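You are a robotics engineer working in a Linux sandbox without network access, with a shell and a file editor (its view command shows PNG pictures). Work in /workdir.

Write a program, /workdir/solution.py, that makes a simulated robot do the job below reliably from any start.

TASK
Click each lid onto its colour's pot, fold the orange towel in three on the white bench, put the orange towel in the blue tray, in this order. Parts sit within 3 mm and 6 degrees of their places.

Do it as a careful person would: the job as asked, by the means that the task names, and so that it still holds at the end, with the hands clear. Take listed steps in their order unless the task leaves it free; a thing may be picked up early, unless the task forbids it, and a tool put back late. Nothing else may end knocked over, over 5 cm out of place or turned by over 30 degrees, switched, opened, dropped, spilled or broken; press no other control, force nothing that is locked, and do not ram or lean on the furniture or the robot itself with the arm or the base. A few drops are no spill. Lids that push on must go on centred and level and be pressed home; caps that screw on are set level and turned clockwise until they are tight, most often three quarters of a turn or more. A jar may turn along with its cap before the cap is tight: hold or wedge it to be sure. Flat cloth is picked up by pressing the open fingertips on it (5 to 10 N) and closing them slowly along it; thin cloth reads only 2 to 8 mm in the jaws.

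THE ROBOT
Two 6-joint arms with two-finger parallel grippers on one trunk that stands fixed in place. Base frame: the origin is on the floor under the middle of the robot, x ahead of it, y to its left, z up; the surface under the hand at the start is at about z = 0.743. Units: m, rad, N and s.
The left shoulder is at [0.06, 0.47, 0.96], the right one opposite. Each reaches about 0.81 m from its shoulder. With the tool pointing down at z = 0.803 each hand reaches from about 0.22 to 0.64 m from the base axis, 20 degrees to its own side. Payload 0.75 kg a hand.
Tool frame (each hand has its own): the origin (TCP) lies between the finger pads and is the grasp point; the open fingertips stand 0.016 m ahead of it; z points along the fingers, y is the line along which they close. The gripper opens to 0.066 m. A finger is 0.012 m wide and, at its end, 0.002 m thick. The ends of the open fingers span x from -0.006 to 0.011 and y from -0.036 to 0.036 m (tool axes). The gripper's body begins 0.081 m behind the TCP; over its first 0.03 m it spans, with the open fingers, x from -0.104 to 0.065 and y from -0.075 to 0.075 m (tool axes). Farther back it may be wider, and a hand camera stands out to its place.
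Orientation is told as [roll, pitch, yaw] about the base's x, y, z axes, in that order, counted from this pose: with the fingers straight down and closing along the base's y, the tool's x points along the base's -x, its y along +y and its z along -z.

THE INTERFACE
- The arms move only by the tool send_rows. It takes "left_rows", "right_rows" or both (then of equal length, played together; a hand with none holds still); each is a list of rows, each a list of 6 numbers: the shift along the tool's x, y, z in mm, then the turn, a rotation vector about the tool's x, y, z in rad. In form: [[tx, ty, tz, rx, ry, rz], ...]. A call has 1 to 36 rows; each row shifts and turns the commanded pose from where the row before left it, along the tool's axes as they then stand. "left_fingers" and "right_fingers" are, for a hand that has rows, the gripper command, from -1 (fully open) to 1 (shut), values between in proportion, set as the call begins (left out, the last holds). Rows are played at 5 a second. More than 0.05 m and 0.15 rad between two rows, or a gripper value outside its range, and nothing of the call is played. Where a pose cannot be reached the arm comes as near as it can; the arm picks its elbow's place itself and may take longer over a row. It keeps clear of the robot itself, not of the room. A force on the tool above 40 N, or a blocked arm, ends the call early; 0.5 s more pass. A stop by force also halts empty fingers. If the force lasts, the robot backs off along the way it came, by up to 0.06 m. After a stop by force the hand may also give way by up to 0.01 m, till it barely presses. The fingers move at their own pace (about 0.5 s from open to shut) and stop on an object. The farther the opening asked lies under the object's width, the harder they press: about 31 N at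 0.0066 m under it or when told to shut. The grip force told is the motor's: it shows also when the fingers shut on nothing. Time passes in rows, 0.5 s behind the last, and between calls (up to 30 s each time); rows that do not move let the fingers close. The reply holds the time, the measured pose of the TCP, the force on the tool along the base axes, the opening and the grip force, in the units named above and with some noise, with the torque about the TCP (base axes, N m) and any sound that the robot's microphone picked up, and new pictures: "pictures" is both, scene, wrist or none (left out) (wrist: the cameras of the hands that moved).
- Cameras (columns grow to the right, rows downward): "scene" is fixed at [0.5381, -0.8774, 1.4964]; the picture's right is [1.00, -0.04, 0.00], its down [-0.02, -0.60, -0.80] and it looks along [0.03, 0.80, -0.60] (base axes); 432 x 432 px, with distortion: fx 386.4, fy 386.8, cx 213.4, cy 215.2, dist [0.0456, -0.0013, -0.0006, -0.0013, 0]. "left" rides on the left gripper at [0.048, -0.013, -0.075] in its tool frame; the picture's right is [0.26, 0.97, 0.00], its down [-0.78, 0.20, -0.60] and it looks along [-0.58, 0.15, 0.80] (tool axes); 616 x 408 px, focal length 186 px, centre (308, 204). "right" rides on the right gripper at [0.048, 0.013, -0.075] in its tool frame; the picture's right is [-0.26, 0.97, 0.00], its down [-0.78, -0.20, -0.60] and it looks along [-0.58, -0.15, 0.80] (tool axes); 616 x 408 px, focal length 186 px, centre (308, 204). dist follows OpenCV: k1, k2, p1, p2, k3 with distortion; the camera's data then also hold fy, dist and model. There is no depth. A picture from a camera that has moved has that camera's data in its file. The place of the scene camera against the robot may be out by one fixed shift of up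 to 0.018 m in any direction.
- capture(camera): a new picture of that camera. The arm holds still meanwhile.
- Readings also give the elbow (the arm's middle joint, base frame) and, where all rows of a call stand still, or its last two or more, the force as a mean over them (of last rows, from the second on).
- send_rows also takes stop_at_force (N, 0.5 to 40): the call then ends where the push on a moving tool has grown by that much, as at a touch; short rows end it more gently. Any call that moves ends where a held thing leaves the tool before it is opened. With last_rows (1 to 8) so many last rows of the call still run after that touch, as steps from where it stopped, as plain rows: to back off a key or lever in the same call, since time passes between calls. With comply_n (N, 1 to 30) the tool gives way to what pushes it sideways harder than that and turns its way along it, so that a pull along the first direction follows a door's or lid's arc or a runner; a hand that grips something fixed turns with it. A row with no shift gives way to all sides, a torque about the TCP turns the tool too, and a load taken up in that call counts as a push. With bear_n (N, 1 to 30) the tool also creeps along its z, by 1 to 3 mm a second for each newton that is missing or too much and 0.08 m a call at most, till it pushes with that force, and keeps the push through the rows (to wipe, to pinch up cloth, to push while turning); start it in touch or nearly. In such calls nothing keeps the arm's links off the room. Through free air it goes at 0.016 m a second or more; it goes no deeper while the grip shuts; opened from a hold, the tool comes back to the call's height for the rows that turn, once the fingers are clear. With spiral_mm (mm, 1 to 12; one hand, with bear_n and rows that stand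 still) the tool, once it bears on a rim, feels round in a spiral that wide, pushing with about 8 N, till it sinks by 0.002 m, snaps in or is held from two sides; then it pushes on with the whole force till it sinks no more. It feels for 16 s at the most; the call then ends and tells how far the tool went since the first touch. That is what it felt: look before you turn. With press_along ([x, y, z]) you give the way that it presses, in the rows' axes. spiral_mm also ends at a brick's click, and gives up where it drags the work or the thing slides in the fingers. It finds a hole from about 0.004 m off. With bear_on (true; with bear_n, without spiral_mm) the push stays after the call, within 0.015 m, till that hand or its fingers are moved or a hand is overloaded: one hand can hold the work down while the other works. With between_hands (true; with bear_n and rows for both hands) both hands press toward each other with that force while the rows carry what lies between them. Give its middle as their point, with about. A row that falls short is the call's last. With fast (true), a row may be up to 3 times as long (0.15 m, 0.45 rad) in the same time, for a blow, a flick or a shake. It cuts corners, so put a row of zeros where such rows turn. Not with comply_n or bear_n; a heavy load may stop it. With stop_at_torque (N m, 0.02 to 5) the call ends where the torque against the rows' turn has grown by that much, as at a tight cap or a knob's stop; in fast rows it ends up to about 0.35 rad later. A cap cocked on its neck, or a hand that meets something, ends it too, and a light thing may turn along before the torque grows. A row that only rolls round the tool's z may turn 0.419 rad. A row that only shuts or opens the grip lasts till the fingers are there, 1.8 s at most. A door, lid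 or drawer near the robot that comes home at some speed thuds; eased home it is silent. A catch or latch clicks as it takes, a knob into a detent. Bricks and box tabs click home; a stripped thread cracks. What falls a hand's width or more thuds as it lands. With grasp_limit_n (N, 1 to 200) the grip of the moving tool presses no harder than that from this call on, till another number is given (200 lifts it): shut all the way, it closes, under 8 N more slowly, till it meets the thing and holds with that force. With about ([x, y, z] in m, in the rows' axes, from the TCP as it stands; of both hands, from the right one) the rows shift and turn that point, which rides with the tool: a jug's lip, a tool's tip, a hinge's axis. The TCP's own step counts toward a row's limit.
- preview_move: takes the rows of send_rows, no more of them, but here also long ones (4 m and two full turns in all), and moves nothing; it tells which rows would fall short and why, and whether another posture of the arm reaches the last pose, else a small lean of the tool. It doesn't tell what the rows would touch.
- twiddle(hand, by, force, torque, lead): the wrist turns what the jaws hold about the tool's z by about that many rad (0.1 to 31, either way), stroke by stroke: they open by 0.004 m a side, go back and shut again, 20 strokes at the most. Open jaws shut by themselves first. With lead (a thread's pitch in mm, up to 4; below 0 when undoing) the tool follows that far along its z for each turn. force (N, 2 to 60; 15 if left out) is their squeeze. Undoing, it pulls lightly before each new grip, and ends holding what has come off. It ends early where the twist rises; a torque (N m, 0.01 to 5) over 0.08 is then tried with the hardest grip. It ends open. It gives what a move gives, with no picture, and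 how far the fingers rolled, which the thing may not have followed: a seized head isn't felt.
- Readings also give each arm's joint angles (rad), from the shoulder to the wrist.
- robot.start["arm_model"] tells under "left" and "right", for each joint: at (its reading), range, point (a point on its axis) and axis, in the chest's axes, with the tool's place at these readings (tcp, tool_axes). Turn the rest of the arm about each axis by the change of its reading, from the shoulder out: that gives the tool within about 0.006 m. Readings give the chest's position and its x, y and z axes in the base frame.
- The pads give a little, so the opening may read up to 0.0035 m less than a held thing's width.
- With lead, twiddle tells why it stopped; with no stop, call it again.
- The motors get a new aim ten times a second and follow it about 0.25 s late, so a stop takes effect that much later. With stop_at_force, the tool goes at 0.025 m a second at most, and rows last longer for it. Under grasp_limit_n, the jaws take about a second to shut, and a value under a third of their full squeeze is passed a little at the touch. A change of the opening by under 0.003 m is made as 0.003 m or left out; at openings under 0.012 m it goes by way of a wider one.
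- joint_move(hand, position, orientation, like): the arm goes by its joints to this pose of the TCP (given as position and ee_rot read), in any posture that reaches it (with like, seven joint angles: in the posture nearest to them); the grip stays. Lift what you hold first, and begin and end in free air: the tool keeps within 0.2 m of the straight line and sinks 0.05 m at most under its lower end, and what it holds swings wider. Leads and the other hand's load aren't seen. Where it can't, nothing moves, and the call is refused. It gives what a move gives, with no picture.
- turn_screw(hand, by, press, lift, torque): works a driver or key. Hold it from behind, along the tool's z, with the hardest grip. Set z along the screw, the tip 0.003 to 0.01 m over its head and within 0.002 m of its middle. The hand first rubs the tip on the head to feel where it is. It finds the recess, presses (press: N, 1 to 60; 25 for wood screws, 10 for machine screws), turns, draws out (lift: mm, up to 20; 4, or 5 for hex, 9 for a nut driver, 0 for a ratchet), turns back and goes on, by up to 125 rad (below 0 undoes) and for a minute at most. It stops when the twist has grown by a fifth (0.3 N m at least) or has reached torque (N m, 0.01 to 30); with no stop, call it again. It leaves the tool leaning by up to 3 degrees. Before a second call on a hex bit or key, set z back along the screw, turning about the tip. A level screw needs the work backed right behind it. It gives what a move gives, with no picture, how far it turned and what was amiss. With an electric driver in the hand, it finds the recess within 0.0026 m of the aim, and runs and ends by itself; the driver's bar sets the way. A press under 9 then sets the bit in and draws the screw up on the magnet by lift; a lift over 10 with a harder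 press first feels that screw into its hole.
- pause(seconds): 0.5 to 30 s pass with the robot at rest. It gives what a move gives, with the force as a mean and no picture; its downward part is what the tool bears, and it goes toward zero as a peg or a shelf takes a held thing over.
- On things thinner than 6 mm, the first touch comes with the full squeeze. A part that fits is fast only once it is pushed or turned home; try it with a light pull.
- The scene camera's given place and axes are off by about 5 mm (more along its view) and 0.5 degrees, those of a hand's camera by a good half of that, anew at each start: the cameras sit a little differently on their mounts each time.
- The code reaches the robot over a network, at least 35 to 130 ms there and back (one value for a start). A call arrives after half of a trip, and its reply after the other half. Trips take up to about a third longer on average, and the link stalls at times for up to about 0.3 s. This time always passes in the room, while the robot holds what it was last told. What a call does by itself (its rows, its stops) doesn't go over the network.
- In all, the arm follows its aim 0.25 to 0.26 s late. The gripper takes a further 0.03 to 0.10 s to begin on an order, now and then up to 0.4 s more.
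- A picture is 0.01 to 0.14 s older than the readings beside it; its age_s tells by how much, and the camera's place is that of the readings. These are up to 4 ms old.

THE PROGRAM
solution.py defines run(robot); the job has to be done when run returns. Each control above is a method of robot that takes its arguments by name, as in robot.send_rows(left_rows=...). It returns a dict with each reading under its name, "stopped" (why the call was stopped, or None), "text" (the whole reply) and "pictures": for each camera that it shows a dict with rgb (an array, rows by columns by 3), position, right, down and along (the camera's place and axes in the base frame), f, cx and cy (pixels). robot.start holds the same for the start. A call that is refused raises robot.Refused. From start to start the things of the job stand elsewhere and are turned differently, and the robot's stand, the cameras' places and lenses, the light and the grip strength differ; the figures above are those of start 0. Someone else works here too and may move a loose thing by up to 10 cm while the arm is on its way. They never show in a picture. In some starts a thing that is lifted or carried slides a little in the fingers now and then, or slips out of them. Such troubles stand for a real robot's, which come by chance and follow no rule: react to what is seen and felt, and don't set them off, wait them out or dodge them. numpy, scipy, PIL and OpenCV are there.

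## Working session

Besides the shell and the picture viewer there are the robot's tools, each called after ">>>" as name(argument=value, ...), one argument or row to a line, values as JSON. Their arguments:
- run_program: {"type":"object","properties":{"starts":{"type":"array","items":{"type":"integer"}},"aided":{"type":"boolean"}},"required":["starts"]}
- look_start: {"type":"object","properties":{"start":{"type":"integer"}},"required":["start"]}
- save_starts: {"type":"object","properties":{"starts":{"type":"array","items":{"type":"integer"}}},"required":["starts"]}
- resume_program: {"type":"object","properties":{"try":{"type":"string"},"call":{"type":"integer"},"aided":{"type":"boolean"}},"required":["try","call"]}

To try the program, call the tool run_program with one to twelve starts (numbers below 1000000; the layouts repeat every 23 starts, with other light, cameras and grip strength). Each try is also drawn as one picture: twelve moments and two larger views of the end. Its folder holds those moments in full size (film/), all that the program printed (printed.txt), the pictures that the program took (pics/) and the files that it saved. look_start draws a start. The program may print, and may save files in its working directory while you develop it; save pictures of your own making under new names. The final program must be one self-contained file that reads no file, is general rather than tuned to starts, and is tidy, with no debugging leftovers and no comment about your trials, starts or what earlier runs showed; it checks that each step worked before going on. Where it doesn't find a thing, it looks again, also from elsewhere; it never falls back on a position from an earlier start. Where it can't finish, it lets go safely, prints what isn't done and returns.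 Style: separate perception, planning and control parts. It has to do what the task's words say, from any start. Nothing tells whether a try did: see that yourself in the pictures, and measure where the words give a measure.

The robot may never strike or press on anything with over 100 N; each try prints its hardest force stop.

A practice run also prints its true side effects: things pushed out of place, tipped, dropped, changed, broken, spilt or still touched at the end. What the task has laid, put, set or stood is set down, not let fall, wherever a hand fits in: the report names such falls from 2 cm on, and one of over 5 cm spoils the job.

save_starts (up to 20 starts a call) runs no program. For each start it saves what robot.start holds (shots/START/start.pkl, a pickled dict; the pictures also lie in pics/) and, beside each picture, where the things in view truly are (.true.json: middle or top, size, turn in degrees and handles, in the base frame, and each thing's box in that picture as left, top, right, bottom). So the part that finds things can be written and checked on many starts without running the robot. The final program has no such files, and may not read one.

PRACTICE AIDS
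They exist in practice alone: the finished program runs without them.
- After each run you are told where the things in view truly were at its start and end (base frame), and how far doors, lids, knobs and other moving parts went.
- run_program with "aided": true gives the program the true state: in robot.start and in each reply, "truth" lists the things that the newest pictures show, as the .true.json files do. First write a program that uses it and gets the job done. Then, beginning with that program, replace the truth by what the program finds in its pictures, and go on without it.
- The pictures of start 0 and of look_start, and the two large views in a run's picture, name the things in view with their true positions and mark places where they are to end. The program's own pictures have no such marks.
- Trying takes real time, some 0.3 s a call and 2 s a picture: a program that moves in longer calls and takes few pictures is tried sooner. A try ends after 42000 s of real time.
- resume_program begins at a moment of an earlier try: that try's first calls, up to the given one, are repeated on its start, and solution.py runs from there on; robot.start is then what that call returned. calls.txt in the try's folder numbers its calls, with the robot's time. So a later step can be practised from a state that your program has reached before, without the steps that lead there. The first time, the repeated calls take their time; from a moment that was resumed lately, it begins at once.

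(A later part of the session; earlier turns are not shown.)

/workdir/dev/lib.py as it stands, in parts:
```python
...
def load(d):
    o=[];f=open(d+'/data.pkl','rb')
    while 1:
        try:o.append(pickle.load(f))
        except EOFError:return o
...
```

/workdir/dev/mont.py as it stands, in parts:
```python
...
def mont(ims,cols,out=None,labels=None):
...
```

```bash
cd /workdir && cat src/55_planning.py src/57_cloth_planning.py src/60_control.py
```

```text
# ======================================================================================
# Planning: where a hand can go
# ======================================================================================

FINGERTIP = np.array([0.004, 0.0, 0.016])
HAND_CAMERA, CLEAR_SIGHT = np.array([0.048, 0.0, -0.075]), unit([-0.3, 0.0, 1.0])
HAND_OUTLINE = np.array([(x, side * y, z) for side in (1, -1) for x, y, z in (
    (0.03, 0.075, -0.07), (-0.03, 0.075, -0.07), (0.03, 0.075, -0.111), (-0.03, 0.075, -0.111),
    (-0.104, 0.025, -0.1), (-0.11, 0.025, -0.13), (0.065, 0.025, -0.072), (0.04, 0.045, -0.22), (-0.04, 0.045, -0.22))])


def cheapest(options):
    """Of pairs of cost and choice, the one that costs least."""
    return min(options, key=lambda option: option[0], default=(np.inf, None))


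def tool_pose(tip, yaw, tilt, spin=0.0):
    """The fingertips at a point and pointing forward along a heading by `tilt`; `spin` turns the jaws."""
    axes = turn_z(yaw) @ turn_y(-tilt) @ turn_z(spin) @ FINGERS_DOWN
    return Pose(np.asarray(tip, float) - axes @ FINGERTIP, axes)


def clearance(survey, points):
    """How far points stay from the bench, from what may stand beyond its far edges, and from tray and block."""
    on_bench = survey.pose("bench").local(points)
    gaps = [BENCH_HALF[0] - on_bench[:, 0], BENCH_HALF[1] - np.abs(on_bench[:, 1]), on_bench[:, 2]]
    for name, half, height in (("tray", TRAY_HALF, TRAY_HEIGHT), ("block", BLOCK_HALF, SEATED_LID_TOP)):
        if name in survey:
            gaps.append(np.max(np.abs(survey.pose(name).local(points)) - at_height(half, height), axis=1))
    return float(np.min(gaps))


def strain(survey, kinematics, tool, lift=0.0):
    """Zero where the hand fits and the arm reaches, also when raised by `lift`; more the worse it is."""
    margin = min(kinematics.margin(*tool.raised(height)) for height in {0.0, lift})
    return 20 * max(0.12 - margin, 0) + 200 * max(0.008 - clearance(survey, tool.place(HAND_OUTLINE)), 0)


def easiest_yaw(survey, kinematics, tip, tilt, lift, hindrance=lambda tool: 0.0):
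    """The cost and the pose of the best heading for a tilt at a point."""
    outward = heading(tip - kinematics.shoulder)
    options = [(tool_pose(tip, outward + off, tilt), off) for off in np.radians(np.arange(-90, 91, 15))]
    return cheapest((strain(survey, kinematics, tool, lift) + 0.3 * abs(off) + hindrance(tool), tool)
                    for tool, off in options)


def plan_tilt(survey, kinematics, tips, lift, liked=0.0):
    """The tilt, one for all the points, that suits the arm best; with its cost."""
    return min((sum(easiest_yaw(survey, kinematics, tip, tilt, lift)[0] for tip in tips) + abs(tilt - liked), tilt)
               for tilt in np.radians(np.arange(0, 53, 4)))


def plan_view(survey, kinematics, target, reach, yaw=None):
    """The steepest pose from which the hand's camera has a target in clear sight, `reach` away or farther."""
    yaw = heading(target - kinematics.shoulder) if yaw is None else yaw
    options = []
    for tilt, more in itertools.product(np.radians(np.arange(0, 61, 5)), (0.0, 0.05, 0.1, 0.2, 0.35)):
        axes = tool_pose(target, yaw, tilt).axes
        tool = Pose(target - axes @ (HAND_CAMERA + (reach + more) * CLEAR_SIGHT), axes)
        options.append((strain(survey, kinematics, tool) + tilt + 5 * more, tool))
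    return cheapest(options)[1]


# ======================================================================================
# Planning: moves with pinched cloth
# ======================================================================================

@dataclass
class Pull:
    """One hand's part in a move: where it pinches, along which heading the jaws close, and where it goes.

    Each row of `way` holds x, y, the height above the bench and how far the hand has turned.
    """
    point: np.ndarray
    line: float
    way: np.ndarray


def least_leaning(survey, kinematics, poses):
    """Of poses that lean more and more, the first without strain, else the least strained; with its cost."""
    options = []
    for lean, tool in poses:
        burden = strain(survey, kinematics, tool)
        options.append((burden + 0.15 * lean, tool))
        if burden == 0:
            break
    return cheapest(options)


def pull_options(survey, kinematics, pull):
    """The ways in which one arm can make a pull: for each, its cost and its poses from the pinch on."""
    start = at_height(pull.point, survey.bench_z)
    options = []
    for skew, flip in itertools.product(np.radians([0, 20, -20, 40, -40, 65, -65, 90]), (-1, 1)):
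        yaw = pull.line + skew + flip * np.pi / 2
        off = abs(wrap(yaw - heading(start - kinematics.shoulder)))
        if off > 2.2:
            continue
        cost, tool = least_leaning(survey, kinematics,
                                   ((tilt, tool_pose(start, yaw, tilt)) for tilt in np.radians(np.arange(0, 49, 6))))
        if cost > 3:
            continue
        poses = [tool]
        for x, y, height, turned in pull.way:
            tip = np.array([x, y, survey.bench_z + height])
            outward = heading(tip - kinematics.shoulder)
            burden, tool = least_leaning(survey, kinematics,
                                         ((tilt, tool_pose(tip, outward, tilt, yaw + turned - outward))
                                          for tilt in np.radians(np.arange(0, 81, 8))))
            cost += burden
            poses.append(tool)
        options.append((cost + 0.8 * skew ** 2 + 0.1 * off, poses))
    return options


def crowding(one, other):
    """Zero where two hands keep clear of each other; more the nearer they come."""
    gap = np.linalg.norm(one.place(HAND_OUTLINE)[:, None] - other.place(HAND_OUTLINE), axis=-1).min()
    return 60 * max(0.06 - gap, 0) + 60 * max(0.12 - distance(one.position, other.position), 0)


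def plan_pulls(survey, arms, pulls):
    """The cost and each arm's poses for one pull, or for two made together."""
    plans = []
    for chosen in itertools.permutations(arms, len(pulls)):
        for options in itertools.product(*[pull_options(survey, arm.kinematics, pull) for arm, pull in zip(chosen, pulls)]):
            costs, paths = zip(*options)
            crowd = sum(map(crowding, *paths)) if len(paths) == 2 else 0.0
            plans.append((sum(costs) + crowd, dict(zip(chosen, paths))))
    return cheapest(plans)


def laying_pulls(points, lines, spread, end, forward, length, drag=0.05):
    """Lifts cloth by two points till it hangs, then draws it out flat so that they end on either side of `end`."""
    side = across(forward) * np.sign(across(forward) @ (points[1] - points[0]) + 1e-9)
    turned = wrap(heading(side) - heading(points[1] - points[0]))
    pulls = []
    for point, line, sign in zip(points, lines, (-1, 1)):
        last = end + sign * side * spread / 2
        first = last - forward * (length + drag)
        way = [(*point, 0.07, 0), (*(point + first) / 2, 0.75 * length, turned * 0.7), (*first, length + 0.03, turned),
               (*(last - forward * (drag + 0.03)), 0.06, turned), (*last, 0.015, turned)]
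        pulls.append(Pull(point, line, np.array(way)))
    return pulls


def folding_pull(point, line, end, height):
    """Carries a point over in an arc, low enough not to drag the rest of the cloth along."""
    radius = distance(point, end) / 2
    way = [(*(point + share * (end - point)), rise * radius, 0) for share, rise in ((0.1, 0.45), (0.5, 0.85), (0.85, 0.5))]
    return Pull(point, line, np.array(way + [(*end, height, 0)]))


# ======================================================================================
# Control: the two soft arms
# ======================================================================================

LONGEST_ROW = 0.049
FULL_OPENING = 0.066


class Arm:
    """One arm: its readings, its last goal and command, and what has been learnt about its errors.

    The joints sag and stick, so a command has to lead the goal by an amount that depends on the posture and
    on the way each joint is turning. `offsets` are the true joint angles less the read ones.
    """

    SAG = np.array([0.0, 0.042, 0.028, 0.06, 0.06, 0.0])
    STICK = np.array([0.003, 0.0, 0.002, 0.002, 0.003, 0.002])
    STICK_UNDER_LOAD = np.array([0.0, 0.03, 0.027, 0.0, 0.0, 0.0])
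    STIFFNESS = np.array([200.0, 265.0, 227.0, 25.0, 55.0, 25.0])

    def __init__(self, name, start):
        self.name = name
        self.kinematics = Kinematics(1 if name == "left" else -1, start["arm_model"][name], start["chest position"])
        self.offsets = np.zeros(6)
        self.sense = np.zeros(6)
        self.trim = np.zeros(6)
        self.push = np.zeros(3)
        self.read(start)
        self.goal = self.pose
        self.command = Pose(*self.kinematics.forward(self.joints + 0.7 * self.lead(self.joints)))
        self.mount = None
        self.white = None

    def read(self, reply):
        axes = Rotation.from_euler("xyz", reply[self.name + "_ee_rot"]).as_matrix() @ FINGERS_DOWN
        self.reading = Pose(np.array(reply[self.name + "_position"]), axes)
        self.joints = self.kinematics.inverse(*self.reading)
        self.force = np.array(reply.get(self.name + "_mean force", reply[self.name + "_force"]))
        self.opening = reply[self.name + "_opening"]

    @property
    def pose(self):
        """Where the tool truly is, as far as the calibration tells."""
        return Pose(*self.kinematics.forward(self.joints + self.offsets))

    @property
    def tip(self):
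        return self.pose.place(FINGERTIP)

    def recalibrate(self, offsets):
        joints = self.kinematics.inverse(*self.goal) - self.offsets
        self.offsets = offsets
        self.goal = Pose(*self.kinematics.forward(joints + offsets))

    def lead(self, joints):
        axes, points, tcp, tool = self.kinematics.frames(joints)
        lever = -np.cross(axes, points[3] + tool @ [0.02, 0, 0.07] - points)[:, 2]
        stick = self.sense * (self.STICK + self.STICK_UNDER_LOAD * np.abs(lever))
        press = np.cross(axes, tcp + tool @ FINGERTIP - points) @ self.push / self.STIFFNESS
        return stick - self.SAG * lever + press + self.trim

    def row_to(self, goal):
        """The row that takes the command on to where it holds the tool at the next goal."""
        joints = self.kinematics.inverse(*goal)
        self.sense = np.clip(self.sense + wrap(joints - self.kinematics.inverse(*self.goal)) / 0.0008, -1, 1)
        wanted = Pose(*self.kinematics.forward(joints - self.offsets + self.lead(joints)))
        command = self.command.toward(wanted, min(1.0, LONGEST_ROW / span(self.command, wanted)))
        step = self.command.relative(command)
        self.goal, self.command = goal, command
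        return [float(v) for v in np.r_[1000 * step.position, turn_vector(step.axes)]]

    def resync(self):
        """In free air, after the robot has shifted the command by itself: the command is what holds the arm here."""
        self.goal = self.pose
        self.command = Pose(*self.kinematics.forward(self.joints + self.lead(self.joints)))

    def learn(self):
        """After a move through free air: a part of what each joint fell short is added to its lead."""
        short = np.clip(wrap(self.kinematics.inverse(*self.goal) - self.offsets - self.joints), -0.012, 0.012)
        self.trim = np.clip(0.9 * self.trim + 0.45 * short, -0.015, 0.015)


class Rig:
    """Moves the arms along paths, works the fingers and takes calibrated pictures."""

    def __init__(self, robot):
        self.robot = robot
        self.left, self.right = Arm("left", robot.start), Arm("right", robot.start)
        self.arms = (self.left, self.right)
        self.survey = Survey()
        for arm in self.arms:
            self.survey.add_arm(arm.name, arm.kinematics)
        self.scene_white = None
        self.heard = ""

    def move(self, paths, speed=0.19, opening=None, rest=0, free=True, **options):
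        """Takes each arm through its poses, all in step and easing in and out. False if it was stopped."""
        goals = timed_goals({arm: [arm.goal] + list(poses) for arm, poses in paths.items()}, speed)
        if opening is not None:
            options.update({arm.name + "_fingers": 1 - 2 * opening / FULL_OPENING for arm in paths})
        count = len(next(iter(goals.values())))
        self.heard = ""
        for first in range(0, count + rest, 36):
            steps = np.minimum(np.arange(first, min(first + 36, count + rest)), count - 1)
            rows = {arm.name + "_rows": [arm.row_to(poses[k]) for k in steps] for arm, poses in goals.items()}
            reply = self.robot.send_rows(**rows, **options)
            self.heard += reply["text"]
            for arm in self.arms:
                arm.read(reply)
            if reply["stopped"]:
                for arm in paths:
                    arm.goal, arm.command = arm.pose, arm.reading
                return False
        if free:
            for arm in paths:
                arm.learn()
        return True

    def go(self, arm, *poses, **options):
        return self.move({arm: poses}, **options)

    def settle(self, arm, goal, tolerance=0.0015, tries=4):
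        """Goes to a pose in free air and corrects what the joints leave over."""
        for attempt in range(tries):
            if attempt or distance(arm.pose.position, goal.position) < 0.01:
                arm.goal = arm.pose
            self.go(arm, goal)
            if np.linalg.norm((arm.pose.position - goal.position) * [1, 1, 0.4]) < tolerance:
                break

    def grip(self, arms, opening, rest=1, **options):
        return self.move({arm: [arm.goal] for arm in arms}, opening=opening, rest=rest, free=False, **options)

    def travel(self, goals, height=0.1, **options):
        """Takes hands to their goals by way of a height above the bench that clears all that lies there."""
        def aloft(pose):
            return pose.raised(max(self.survey.bench_z + height - pose.place(FINGERTIP)[2], 0))
        return self.move({arm: [aloft(arm.goal), aloft(goal), goal] for arm, goal in goals.items()}, **options)

    def scene_picture(self):
        picture = Picture(self.robot.capture(camera="scene")["pictures"]["scene"], self.scene_white)
        self.scene_white = picture.white
        told = Pose(picture.position, picture.axes)
        picture.camera = "scene"
        picture.mounting = lambda error: Pose(told.position + error[:3], turn(error[3:]) @ told.axes)
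        self.survey.aim(picture)
        return picture

    def hand_picture(self, arm):
        picture = Picture(self.robot.capture(camera=arm.name)["pictures"][arm.name], arm.white)
        if arm.mount is None:
            arm.white = picture.white
            picture.position, picture.axes = arm.reading.relative(Pose(picture.position, picture.axes))
            arm.mount = find_camera_mount(picture)
        joints = arm.joints
        picture.camera = arm.name
        picture.mounting = lambda offsets: Pose(*arm.kinematics.forward(joints + offsets)).carry(arm.mount)
        self.survey.aim(picture)
        picture.hidden = finger_mask(picture, arm.pose, arm.opening)
        return picture

    def sight(self, name, picture, fit):
        """Hands a fit to the survey, and what it teaches about the joints to the arms."""
        if fit:
            self.survey.sight(name, picture, fit, loose=name != "bench")
            for arm in self.arms:
                arm.recalibrate(self.survey[arm.name])
        return fit


def timed_goals(paths, speed):
    """Samples paths with equally many poses at five goals a second, with a gentle start and end."""
    lengths = np.max([[span(a, b) for a, b in zip(poses, poses[1:])] for poses in paths.values()], axis=0)
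    marks = np.r_[0, np.cumsum(lengths)]
    for count in itertools.count(1):
        k = np.arange(count)
        steps = np.minimum(np.minimum(0.015 * (k + 1), 0.003 * 2.6 ** np.minimum(k[::-1], 9)), speed / 5)
        if steps.sum() >= marks[-1]:
            break
    where = np.interp(np.cumsum(steps) / steps.sum() * marks[-1], marks, np.arange(len(marks)))
    legs = np.minimum(where.astype(int), len(lengths) - 1)
    return {arm: [poses[k].toward(poses[k + 1], w - k) for k, w in zip(legs, where)] for arm, poses in paths.items()}
```

```bash
cd /workdir && cat src/65_lookout.py src/70_lids.py src/75_hands.py
```

```text
# ======================================================================================
# Control: looking about
# ======================================================================================

class Unfinished(Exception):
    """A step of the job can't be done."""


class Lookout:
    """Takes the cameras to where they are needed and keeps the survey up to date."""

    def __init__(self, rig):
        self.rig, self.survey = rig, rig.survey

    def begin(self):
        """Finds the bench, and by its edges the errors of all three cameras."""
        for arm in (None, self.rig.right, self.rig.left):
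            self.look(arm, doubt=0.07 if arm else 0.04)
        if "bench" not in self.survey:
            raise Unfinished("the white bench was not found")

    def look(self, arm=None, doubt=0.025):
        picture = self.rig.hand_picture(arm) if arm else self.rig.scene_picture()
        guess = self.survey.pose("bench") if "bench" in self.survey else spot_bench(picture)
        self.rig.sight("bench", picture, guess and fit_bench(picture, guess, doubt))
        return picture

    def look_from(self, arm, place, reach):
        """A picture of a place on the bench, with the hand's camera about `reach` away."""
        self.rig.travel({arm: plan_view(self.survey, arm.kinematics, at_height(place, self.survey.bench_z), reach)})
        return self.look(arm)

    def pictures(self, arm):
        """Pictures for a search: from the hand where it is, from the scene camera, then from elsewhere."""
        yield self.look(arm)
        yield self.look()
        for ahead, aside in ((0.35, -0.05), (0.58, -0.05), (0.5, -0.35), (0.45, 0.15)):
            place = arm.kinematics.shoulder + [ahead, aside * arm.kinematics.side, 0]
            yield self.look_from(arm, place, 0.33)
        yield self.look()

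    def find_tray(self):
        arm = self.rig.right
        for picture in self.pictures(arm):
            guess = spot_tray(picture, self.survey.bench_z)
            if self.rig.sight("tray", picture, guess and fit_tray(picture, guess, 0.03)):
                picture = self.look_from(arm, self.survey.pose("tray").place([-0.07, -0.03, 0]), 0.32)
                self.rig.sight("tray", picture, fit_tray(picture, self.survey.pose("tray"), 0.03))
                return
        raise Unfinished("the blue tray was not found")


# ======================================================================================
# Control: the lids
# ======================================================================================

class LidJob:
    """Clicks each lid onto the pot of its colour.

    A lid fits more closely than the arm can aim. So it is hooked on: tipped with its near side low, slid
    forward till that side meets the pot, which centres it, and then levelled and pushed down.
    """

    GRIP_HEIGHT = 0.0045
    HOOK = ((-0.005, 0.01, 0.2), (-0.005, -0.0015, 0.2), (0.002, -0.003, 0.15), (0.002, -0.005, 0.0), (0.0, -0.009, 0.0))

    def __init__(self, lookout):
        self.lookout, self.rig, self.survey, self.arm = lookout, lookout.rig, lookout.survey, lookout.rig.left
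        self.pots, self.places = {}, {}
        self.on, self.clicked = set(), set()

    def run(self):
        self.find_block()
        for _ in range(4):
            for name in LID_COLOURS:
                if name not in self.clicked:
                    self.cap(name)
        self.rig.travel({self.arm: self.arm.goal.raised(0.06)}, opening=FULL_OPENING)

    def cap(self, name):
        if name not in self.on and self.pick(name) and not self.put_on(name) and self.holding():
            self.put_back(name)
        if name in self.on and name not in self.clicked:
            self.press(name)

    def holding(self):
        return 0.04 < self.arm.opening < 0.056

    def rim(self, name, block=None):
        return (block or self.survey.pose("block")).place(at_height(POT_SPOTS[self.pots[name]], POT_HEIGHT))

    def note_lids(self, picture):
        """Remembers where the picture shows loose lids."""
        block = self.survey.pose("block") if "block" in self.survey else spot_block(picture, self.survey.bench_z)
        places = {name: spot_lid(picture, self.survey.bench_z, name, block) for name in set(LID_COLOURS) - self.on}
        self.places.update({name: place for name, place in places.items() if place is not None})

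    def find_block(self):
        for picture in self.lookout.pictures(self.arm):
            self.note_lids(picture)
            guess = spot_block(picture, self.survey.bench_z)
            if guess and self.identify_block(self.lookout.look_from(self.arm, guess.position, 0.25)):
                return
        raise Unfinished("the pots were not found")

    def identify_block(self, picture):
        guess = spot_block(picture, self.survey.bench_z)
        pots = guess and assign_pots(picture, guess)
        fit = pots and fit_block(picture, guess, 0.012, {pots[name]: name for name in self.on})
        if fit:
            self.pots = pots
            self.rig.sight("block", picture, fit)
        return bool(fit)

    def track_block(self, picture):
        """The block in a close picture, if it still stands about where it stood."""
        lids = {self.pots[name]: name for name in self.on}
        fit = fit_block(picture, self.survey.pose("block"), 0.01, lids, LEVEL)
        return self.rig.sight("block", picture, fit)

    def find_lid(self, name):
        if name not in self.places:
            for picture in self.lookout.pictures(self.arm):
                self.note_lids(picture)
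                if name in self.places:
                    break
        return self.places.pop(name, None)

    def pick(self, name):
        arm = self.arm
        for _ in range(4):
            place = self.find_lid(name)
            if place is None:
                return False
            self.tilt = plan_tilt(self.survey, arm.kinematics, [place, self.rim(name)], 0.04, 0.1)[1]
            tool = easiest_yaw(self.survey, arm.kinematics, place, self.tilt, 0.04)[1]
            self.rig.travel({arm: tool.shifted(0.04 * UP - 0.025 * tool.axes[:, 2])}, opening=FULL_OPENING)
            picture = self.lookout.look(arm)
            seen = spot_lid(picture, self.survey.bench_z, name, self.survey.pose("block"))
            lid = seen is not None and fit_lid(picture, name, Pose(seen, np.eye(3)), 0.01)
            if seen is not None:
                self.places[name] = seen
            if not lid or distance(seen, place) > 0.035:
                continue
            tool = easiest_yaw(self.survey, arm.kinematics, lid.position + UP * self.GRIP_HEIGHT, self.tilt, 0.04,
                               lambda option: 0.6 * cloth_under_fingers(picture, option))[1]
            self.rig.go(arm, tool.raised(0.045), tool.raised(0.018))
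            self.rig.settle(arm, tool.raised(0.015), 0.002, 2)
            self.rig.go(arm, tool, free=False)
            self.rig.grip([arm], 0.0)
            if self.holding():
                return True
            self.rig.go(arm, tool.raised(0.05), opening=FULL_OPENING)
        return False

    def put_back(self, name):
        tip = self.places[name] + UP * (self.GRIP_HEIGHT + 0.002)
        tool = easiest_yaw(self.survey, self.arm.kinematics, tip, self.tilt, 0.04)[1]
        self.rig.travel({self.arm: tool}, 0.085, free=False)
        self.rig.grip([self.arm], FULL_OPENING)

    def put_on(self, name):
        arm = self.arm
        for _ in range(4):
            tool = easiest_yaw(self.survey, arm.kinematics, self.rim(name), self.tilt, 0.04)[1]
            self.rig.travel({arm: tool.raised(0.025)}, 0.075)
            if not self.holding():
                return False
            picture = self.lookout.look(arm)
            level = turn_z(heading(np.cross(arm.pose.axes[:, 1], UP)))
            lid = fit_lid(picture, name, Pose(arm.tip - UP * self.GRIP_HEIGHT, level), 0.007, IN_HAND)
            if not lid:
                return False
            grasp = lid.relative(arm.pose)
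            picture.hidden = np.maximum(picture.hidden, lid_mask(picture, lid))
            block = self.track_block(picture)
            if not block:
                self.find_block()
            elif self.hook(name, Pose(self.rim(name, block), level), grasp):
                return True
        return False

    def hook(self, name, rim, grasp):
        """Sets the held lid over the rim and lets go of it; False, still holding it, if it doesn't go on."""
        arm = self.arm
        path = [rim.carry(Pose(np.array([ahead, 0, up]), turn_y(-tipped))).carry(grasp) for ahead, up, tipped in self.HOOK]
        self.rig.settle(arm, path[0])
        self.rig.go(arm, *path[1:], speed=0.04, free=False)
        if "snap" not in self.rig.heard:
            if not self.holding() or arm.pose.position[2] > path[-1].position[2] + 0.0045:
                return False
            self.rig.go(arm, arm.pose.raised(path[-1].position[2] - arm.pose.position[2] - 0.008), free=False)
        self.on.add(name)
        if "snap" in self.rig.heard:
            self.clicked.add(name)
        self.rig.go(arm, arm.pose, free=False)
        self.rig.grip([arm], FULL_OPENING)
        self.rig.go(arm, arm.goal.raised(0.04))
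        return True

    def press(self, name):
        """Presses on the lid's middle with the shut fingertips, ever harder, till it clicks."""
        arm = self.arm
        tilt = plan_tilt(self.survey, arm.kinematics, [self.rim(name)], 0.03)[1]
        tool = easiest_yaw(self.survey, arm.kinematics, self.rim(name), tilt, 0.03)[1]
        self.rig.travel({arm: tool.raised(0.03)}, 0.08, opening=0.02)
        top = self.rim(name, self.track_block(self.lookout.look(arm))) + UP * (SEATED_LID_TOP - POT_HEIGHT)
        tool = tool.shifted(top - tool.place(FINGERTIP))
        self.rig.settle(arm, tool.raised(0.012), 0.002, 2)
        self.rig.go(arm, tool, free=False)
        for force in (14, 22, 28, 33, 37, 40):
            if "snap" in self.rig.heard or np.linalg.norm(arm.force) > 35:
                break
            arm.push = -UP * force
            self.rig.go(arm, tool.raised(arm.pose.position[2] - tool.position[2] - 0.0005), free=False, rest=1)
        if "snap" in self.rig.heard:
            self.clicked.add(name)
        arm.push = np.zeros(3)
        self.rig.go(arm, tool.raised(0.04))


# ======================================================================================
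# Control: pinching and carrying cloth
# ======================================================================================

class ClothHands:
    """Pinches cloth off the bench, carries it and lets go of it, with one hand or with both."""

    def __init__(self, rig):
        self.rig = rig

    @staticmethod
    def holding(arm):
        return arm.opening > 0.0006

    def pinch(self, tools, width, force=12.0):
        rig = self.rig
        rig.travel({arm: tool.raised(0.012) for arm, tool in tools.items()}, opening=width, free=False)
        for arm in tools:
            arm.push = -UP * force * 0.6
        rig.move({arm: [tool.raised(0.001)] for arm, tool in tools.items()}, free=False)
        for arm in tools:
            arm.push = -UP * force
        rig.move({arm: [tool.raised(arm.pose.position[2] - tool.position[2] - 0.0005)] for arm, tool in tools.items()},
                 free=False)
        rig.grip(tools, 0.0)
        for arm in tools:
            arm.push = np.zeros(3)
        rig.move({arm: [tool.raised(0.03)] for arm, tool in tools.items()})
        return all(map(self.holding, tools))

    def carry(self, paths, speed=0.15):
        return self.rig.move(paths, speed=speed, free=False) and all(map(self.holding, paths))

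    def let_go(self, arms, away=np.zeros(2)):
        self.rig.grip(arms, 0.04, rest=0)
        self.rig.move({arm: [arm.goal.shifted(at_height(away, 0.01)), arm.goal.shifted(at_height(away, 0.08))]
                       for arm in arms})
```

```bash
cd /workdir && cat dev/trace.py dev/exp7.py dev/lib.py dev/ed.py dev/mont.py
```

```text
# ---- development only ----
import pickle
np.set_printoptions(suppress=True,precision=4,linewidth=200)
class Tap:
    "records calls; TAP.say writes to log.txt"
    def __init__(s,robot):
        s.r=robot; s.start=robot.start; s.Refused=robot.Refused; s.last=robot.start; s.n=0; s.f=open('log.txt','w'); s.data=[]; s.t=0; s.pk=open('data.pkl','wb')
        globals()['TAP']=s
    def __getattr__(s,k):
        def call(**kw):
            r=getattr(s.r,k)(**kw); s.n+=1; s.last=r; s.t=r.get('time',s.t)
            if r['stopped']: s.say('STOPPED',r['stopped'])
            for l in r['text'].split('\n'):
                if not l.startswith(('left_','right_','time','chest','left joints','right joints','taken','stopped','stops so far')): s.say('TEXT',l[:200])
            return r
        return call
    def say(s,*a): print('#%d %.0fs'%(s.n,s.t),*a,file=s.f,flush=True)
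    def keep(s,**kw): pickle.dump(dict(kw,n=s.n),s.pk); s.pk.flush()
    def T(s,n):
        o={}
        for t in s.last.get('truth',[]):
            if t['name']==n:o.update(t)
        return o
def picdata(P): return dict(rgb=P.rgb.astype(np.uint8),position=P.position,right=P.axes[:,0],down=P.axes[:,1],along=P.axes[:,2],f=P.focal[0],fy=P.focal[1],cx=P.centre[0]+.5,cy=P.centre[1]+.5,dist=P.dist,white=P.white,hidden=np.packbits(P.hidden>0))
_hp=Rig.hand_picture;_sp=Rig.scene_picture
def hp(s,arm):
    P=_hp(s,arm); TAP.keep(kind='pic',cam=arm.name,pic=picdata(P),joints=arm.joints,pose=tuple(arm.pose),opening=arm.opening,truth=TAP.last.get('truth')); return P
def sp(s):
    P=_sp(s); TAP.keep(kind='pic',cam='scene',pic=picdata(P),truth=TAP.last.get('truth')); return P
Rig.hand_picture=hp;Rig.scene_picture=sp
def brief(x):
    if isinstance(x,Fit): return 'Fit%s %s %s'%(x.position.round(4),np.degrees(turn_vector(x.axes)).round(1),x.support)
    if isinstance(x,Pose): return 'Pose%s'%x.position.round(3)
    if isinstance(x,Arm): return x.name
    if isinstance(x,Picture): return 'pic:'+str(x.camera)
    if isinstance(x,np.ndarray): return str(x.round(3).tolist()) if x.size<13 else 'arr%s'%(x.shape,)
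    if isinstance(x,(float,np.floating)): return '%.3f'%x
    if isinstance(x,(list,tuple)): return '('+', '.join(map(brief,x[:8]))+')'
    if isinstance(x,dict): return '{'+', '.join(brief(k)+':'+brief(v) for k,v in x.items())+'}'
    if hasattr(x,'__dataclass_fields__'): return type(x).__name__+brief(list(vars(x).values()))
    return str(x)[:40]
def spy(owner,*names,pre=True):
    for n in names:
        f=globals()[n] if owner is None else getattr(owner,n)
        def g(*a,_f=f,_n=n,**k):
            if pre: TAP.say('>',_n,*[brief(x) for x in a[(owner is not None):]])
            r=_f(*a,**k)
            if r is not None or not pre: TAP.say('<',_n,brief(r))
            return r
        if owner is None: globals()[n]=g
        else: setattr(owner,n,g)
spy(LidJob,'hook','put_back','find_block');spy(ClothHands,'pinch','carry',pre=False)
_mv=Rig.move
def mv(s,paths,**k):
    r=_mv(s,paths,**k)
    if any(a.push.any() for a in paths): TAP.say('   ',*['%s z %.1f F %s op %.4f'%(a.name[0],(a.tip[2]-s.survey.bench_z)*1000,a.force.round(),a.opening) for a in paths])
    return r
def run(robot):
    robot=Tap(robot); rig=Rig(robot); lo=Lookout(rig); lo.begin(); lo.find_tray(); j=LidJob(lo); j.run(); print('clicked',len(j.clicked),'on',len(j.on))
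    Rig.move=mv
    L,R=rig.arms;S=rig.survey;H=ClothHands(rig);say=robot.say
    B=S.pose('bench');u=B.axes[:2,0];v=B.axes[:2,1]
    def see(tag):
        robot.capture(camera='scene');t=robot.T('orange towel');c=at_height(t['centre'],S.bench_z)
        rig.travel({L:tool_pose([.3,.45,S.bench_z+.2],0,0),R:tool_pose([.3,-.45,S.bench_z+.2],0,0)},opening=.066);lo.look()
        rig.travel({L:plan_view(S,L.kinematics,c,.42,heading(u))});lo.look(L)
        t=robot.T('orange towel');C=np.array(t['own_corners']);say('SEE',tag,t['lies_open'],round(t['top_z']-S.bench_z,3),(C-[0,0,S.bench_z]).round(3).tolist(),[round(distance(C[i],C[i-1]),3) for i in range(4)])
        return C[:,:2]
    def do(pulls,w=.035,away=np.zeros(2),force=12,arms=rig.arms):
        cost,paths=plan_pulls(S,arms,pulls);say('cost',cost)
        if cost>8: return
        if H.pinch({a:p[0] for a,p in paths.items()},w,force): H.carry({a:p[1:] for a,p in paths.items()})
        for a in paths: rig.hand_picture(a)
        H.let_go(paths,away)
    tr=B.local(S.pose('tray').position);ymid=max(tr[1]+.105+.17,B.local([.5,0,0])[1])
    C=see('heap')
    for k,(a,b) in enumerate(((3,2),(0,1))):
        pts=np.array([C[i]+unit(C.mean(0)-C[i])*.025 for i in(a,b)]);ln=[heading(C.mean(0)-C[i]) for i in(a,b)]
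        f,x=(u,.43) if k==0 else (-u,.05)
        do(laying_pulls(pts,ln,.21,B.place([-.35+x,ymid,0])[:2],f,.36),away=f*.03)
        C=see('lay%d'%k)
    o=np.argsort(C@u);near,far=C[o[:2]],C[o[2:]];near=near[np.argsort(near@v)];far=far[np.argsort(far@v)]
    for k,(A,Z) in enumerate(((far,near),(near,far))):
        f=unit(Z.mean(0)-A.mean(0));e=unit(A[1]-A[0]);Ln=distance(Z.mean(0),A.mean(0));pulls=[]
        for p,sg in zip(A,(1,-1)):
            q=p+f*.015+e*sg*.015;pulls.append(folding_pull(q,heading(f+e*sg),q+f*(Ln*2/3-.03),.02))
        do(pulls,away=f*.03);C=see('fold%d'%k)
    m=(near.mean(0)+far.mean(0))/2;e=across(unit(far.mean(0)-near.mean(0)));p=m-e*.1
    T=S.pose('tray');w=lambda x,h,t:(*T.place([x,0,0])[:2],h,t)
    do([Pull(p,heading(e),np.array([(*(p-e*.02),.07,0),w(.13,.2,-.3),w(.0,.12,-1.2),w(-.12,.025,-1.57)]))],.05,-u*.02,16,[R])
    see('tray')
import glob,pickle,json,sys
sys.path.insert(0,'/workdir/dev')
from mont import mont
for f in sorted(glob.glob('/workdir/src/*.py')): exec(compile(open(f).read(),f,'exec'))
np.set_printoptions(suppress=True,precision=3,linewidth=170)
def shot(s):
    d=pickle.load(open(f'/workdir/shots/{s}/start.pkl','rb'));T={}
    for cam in ['scene','left','right']:
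        for t in json.load(open(f'/workdir/shots/{s}/pics/000_{cam}.true.json'))['things']: T.setdefault(t['name'],{}).update(t)
    return d,T
def bgr(c,g=200): return np.ascontiguousarray(np.clip(c[...,::-1]*g,0,255).astype(np.uint8))
def load(d):
    o=[];f=open(d+'/data.pkl','rb')
    while 1:
        try:o.append(pickle.load(f))
        except EOFError:return o
def pic(e):
    P=Picture(e['pic'],e['pic']['white']);P.hidden=np.unpackbits(e['pic']['hidden']).reshape(P.hidden.shape).astype(np.float32);return P
def truth(e):
    T={}
    for t in e['truth'] or []: T.setdefault(t['name'],{}).update(t)
    return T
def draw(P,shape,f,im=None,col=(0,255,0),k=1):
    im=cv2.resize(bgr(P.colour),None,fx=k,fy=k,interpolation=cv2.INTER_CUBIC) if im is None else im
    for c in shape(f.local(P.position)):
        for p in (P.project(f.place(c.points))+.5)*k-.5:
            if abs(p).max()<5000: cv2.circle(im,tuple((p*16).round().astype(int).tolist()),14,col,-1,cv2.LINE_AA,4)
    return im
def crop(im,c,r):
    c=np.round(c).astype(int); im=cv2.copyMakeBorder(im,2000,2000,2000,2000,cv2.BORDER_CONSTANT); c=np.clip(c,-1000,2500)+2000
    return im[c[1]-r:c[1]+r,c[0]-r:c[0]+r].copy()
def sub(f,a,b,n=1):
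    f='/workdir/src/'+f if not f.startswith('/') else f
    import glob; f=glob.glob(f+'*')[0]
    s=open(f).read(); assert s.count(a)>=1 and (n==0 or s.count(a)==n),(f,a[:60],s.count(a)); open(f,'w').write(s.replace(a,b))
def cut(f,a,b,new):
    "replace from marker a up to (not including) marker b"
    import glob; f=glob.glob('/workdir/src/'+f+'*')[0]
    s=open(f).read(); i=s.index(a); j=s.index(b,i+1) if b else len(s); open(f,'w').write(s[:i]+new+s[j:])
import sys,cv2,numpy as np,os
# usage: mont.py out cols scale files...
def mont(ims,cols,out=None,labels=None):
    H=max(i.shape[0] for i in ims);W=max(i.shape[1] for i in ims)
    rows=-(-len(ims)//cols)
    M=np.zeros((rows*H,cols*W,3),np.uint8)
    for k,i in enumerate(ims):
        if i.ndim==2: i=np.dstack([i]*3)
        i=np.ascontiguousarray(i).copy()
        if labels: 
            cv2.putText(i,str(labels[k]),(3,14),0,0.5,(0,0,0),3); cv2.putText(i,str(labels[k]),(3,14),0,0.5,(0,255,255),1)
        M[k//cols*H:k//cols*H+i.shape[0],k%cols*W:k%cols*W+i.shape[1]]=i
    if out: cv2.imwrite(out,M,[1,92])
    return M
if __name__=='__main__':
    out,cols,sc=sys.argv[1],int(sys.argv[2]),float(sys.argv[3])
    fs=sys.argv[4:]
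    mont([cv2.resize(cv2.imread(f),None,fx=sc,fy=sc,interpolation=cv2.INTER_CUBIC if sc>1 else cv2.INTER_AREA) for f in fs],cols,out,[os.path.basename(f)[:-4] for f in fs])
```

```bash
cd /workdir/dev && cat > t.py <<'E'
from lib import *
ims=[];lab=[]
for s in (1,3,14):
    D=[e for e in load(f'../runs/012_start{s}') if e['kind']=='pic']
    idx=[i for i,e in enumerate(D) if e['cam']=='scene']
    print(s,[(e['cam'],e['n']) for e in D[idx[1]:]])
    for i in idx[-6:]:
        e=D[i+1]
        ims.append(cv2.resize(e['pic']['rgb'][...,::-1],None,fx=.55,fy=.55,interpolation=cv2.INTER_AREA));lab.append(f"{s} {e['n']}")
mont(ims,6,'../view/a.jpg',lab)
E
python3 t.py; grep -v TEXT ../runs/012_start3/log.txt | tail -50
```

```text
1 [('scene', 5), ('right', 7), ('left', 8), ('left', 10), ('left', 12), ('left', 18), ('left', 26), ('left', 33), ('left', 40), ('left', 48), ('left', 56), ('left', 62), ('left', 70), ('left', 77), ('left', 83), ('left', 91), ('left', 98), ('left', 104), ('left', 113), ('scene', 122), ('left', 124), ('right', 132), ('left', 133), ('scene', 138), ('left', 140), ('right', 146), ('left', 147), ('scene', 152), ('left', 154), ('scene', 157), ('left', 159), ('right', 165), ('left', 166), ('scene', 171), ('left', 173), ('right', 180), ('scene', 185), ('left', 187)]
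3 [('scene', 5), ('right', 7), ('left', 8), ('left', 10), ('left', 12), ('left', 18), ('left', 26), ('left', 35), ('left', 41), ('left', 49), ('left', 57), ('left', 63), ('left', 71), ('left', 80), ('left', 86), ('left', 94), ('left', 102), ('scene', 103), ('left', 105), ('left', 111), ('left', 120), ('scene', 131), ('left', 133), ('right', 141), ('left', 142), ('scene', 147), ('left', 149), ('right', 155), ('left', 156), ('scene', 161), ('left', 163), ('right', 170), ('left', 171), ('scene', 176), ('left', 178), ('right', 184), ('left', 185), ('scene', 190), ('left', 192), ('right', 199), ('scene', 204), ('left', 206)]
14 [('scene', 5), ('right', 7), ('left', 8), ('left', 10), ('left', 11), ('scene', 12), ('left', 14), ('left', 20), ('left', 28), ('left', 36), ('left', 42), ('left', 51), ('left', 59), ('left', 65), ('left', 73), ('left', 83), ('left', 89), ('left', 98), ('left', 106), ('left', 112), ('left', 120), ('left', 128), ('left', 136), ('left', 146), ('scene', 158), ('left', 160), ('right', 168), ('left', 169), ('scene', 174), ('left', 176), ('right', 182), ('left', 183), ('scene', 188), ('left', 190), ('right', 196), ('left', 197), ('scene', 202), ('left', 204), ('right', 210), ('left', 211), ('scene', 216), ('left', 218), ('right', 224), ('scene', 229), ('left', 231)]
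#7 4s > find_block
#18 20s > hook red Pose[0.69  0.325 0.802] Pose[-0.    -0.001  0.02 ]
#24 29s < hook True
#41 50s > hook yellow Pose[0.583 0.333 0.801] Pose[ 0.004 -0.001  0.02 ]
#47 60s < hook True
#63 80s > hook green Pose[0.701 0.436 0.802] Pose[ 0.001 -0.     0.021]
#69 89s < hook True
#86 112s > hook blue Pose[0.647 0.387 0.801] Pose[ 0.004 -0.001  0.02 ]
#92 122s < hook True
#111 144s > hook purple Pose[0.597 0.45  0.8  ] Pose[ 0.002 -0.     0.02 ]
#118 155s < hook True
#133 172s SEE heap 0.28 0.054 [[0.387, 0.092, 0.003], [0.488, 0.17, 0.038], [0.559, 0.129, 0.003], [0.499, -0.05, 0.004]] [0.181, 0.132, 0.089, 0.189]
#133 172s cost 5.218158938214529
#135 179s     r z 6.1 F [-8. -8. 18.] op 0.0351 l z 2.5 F [-6.  4. 16.] op 0.0346
#136 180s     r z 6.4 F [6. 6. 6.] op 0.0351 l z 3.2 F [10. -6.  8.] op 0.0343
#137 186s     r z 6.4 F [5. 5. 6.] op 0.0031 l z 3.1 F [ 3. -2.  8.] op 0.0029
#138 187s < pinch True
#140 196s < carry True
#149 208s SEE lay0 0.77 0.034 [[0.3, -0.107, 0.005], [0.359, 0.088, 0.022], [0.681, 0.151, 0.003], [0.68, -0.137, 0.004]] [0.381, 0.204, 0.329, 0.288]
#149 208s cost 2.217677065600676
#151 213s     r z 4.8 F [-1. -2. 18.] op 0.0346 l z 3.2 F [-1.  2. 16.] op 0.0346
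#152 214s     r z 5.0 F [2. 4. 8.] op 0.0346 l z 3.6 F [ 5. -6.  7.] op 0.0348
#153 220s     r z 5.1 F [3. 4. 6.] op 0.0070 l z 3.8 F [ 5. -6.  7.] op 0.0070
#154 221s STOPPED stopped in row 3 (right hand): the held thing left the tool; the commanded pose is now the measured one
#154 221s < pinch False
#163 232s SEE lay1 0.78 0.032 [[0.297, -0.102, 0.007], [0.357, 0.086, 0.004], [0.681, 0.15, 0.002], [0.672, -0.142, 0.003]] [0.377, 0.197, 0.33, 0.292]
#163 232s cost 0.5261860718807392
#165 238s     r z 7.3 F [-8. -4. 12.] op 0.0348 l z 5.9 F [-8.  3. 13.] op 0.0346
#166 239s     r z 7.2 F [6. 2. 6.] op 0.0351 l z 6.0 F [11. -4.  6.] op 0.0348
#167 244s     r z 7.4 F [8. 6. 6.] op 0.0023 l z 5.9 F [ 2. -1.  8.] op 0.0039
#168 246s < pinch True
#169 249s < carry True
#178 260s SEE fold0 0.47 0.029 [[0.286, -0.098, 0.008], [0.358, 0.087, 0.005], [0.471, 0.133, 0.017], [0.47, -0.137, 0.014]] [0.188, 0.199, 0.123, 0.27]
#178 260s cost 7.016509346979821
#180 267s     r z 5.1 F [ 2.  1. 13.] op 0.0354 l z 3.1 F [ 0. -1. 14.] op 0.0351
#181 269s     r z 5.3 F [4. 5. 3.] op 0.0343 l z 3.6 F [ 6. -7.  5.] op 0.0348
#182 275s     r z 5.4 F [4. 5. 4.] op 0.0000 l z 3.7 F [ 0. -0.  5.] op 0.0057
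#183 276s < pinch False
#192 288s SEE fold1 0.49 0.025 [[0.279, -0.094, 0.005], [0.347, 0.085, 0.004], [0.466, 0.13, 0.013], [0.471, -0.139, 0.006]] [0.197, 0.191, 0.128, 0.269]
#192 288s cost 0.06565259858065718
#194 294s     r z 5.1 F [-6. -6. 17.] op 0.0494
#195 295s     r z 5.3 F [7. 4. 8.] op 0.0497
#196 301s     r z 5.3 F [8. 6. 8.] op 0.0036
#197 302s < pinch True
#198 308s < carry True
#206 321s SEE tray 0.26 0.049 [[0.482, -0.282, 0.006], [0.472, -0.183, 0.017], [0.557, -0.277, 0.015], [0.306, -0.27, 0.022]] [0.177, 0.1, 0.127, 0.251]
```

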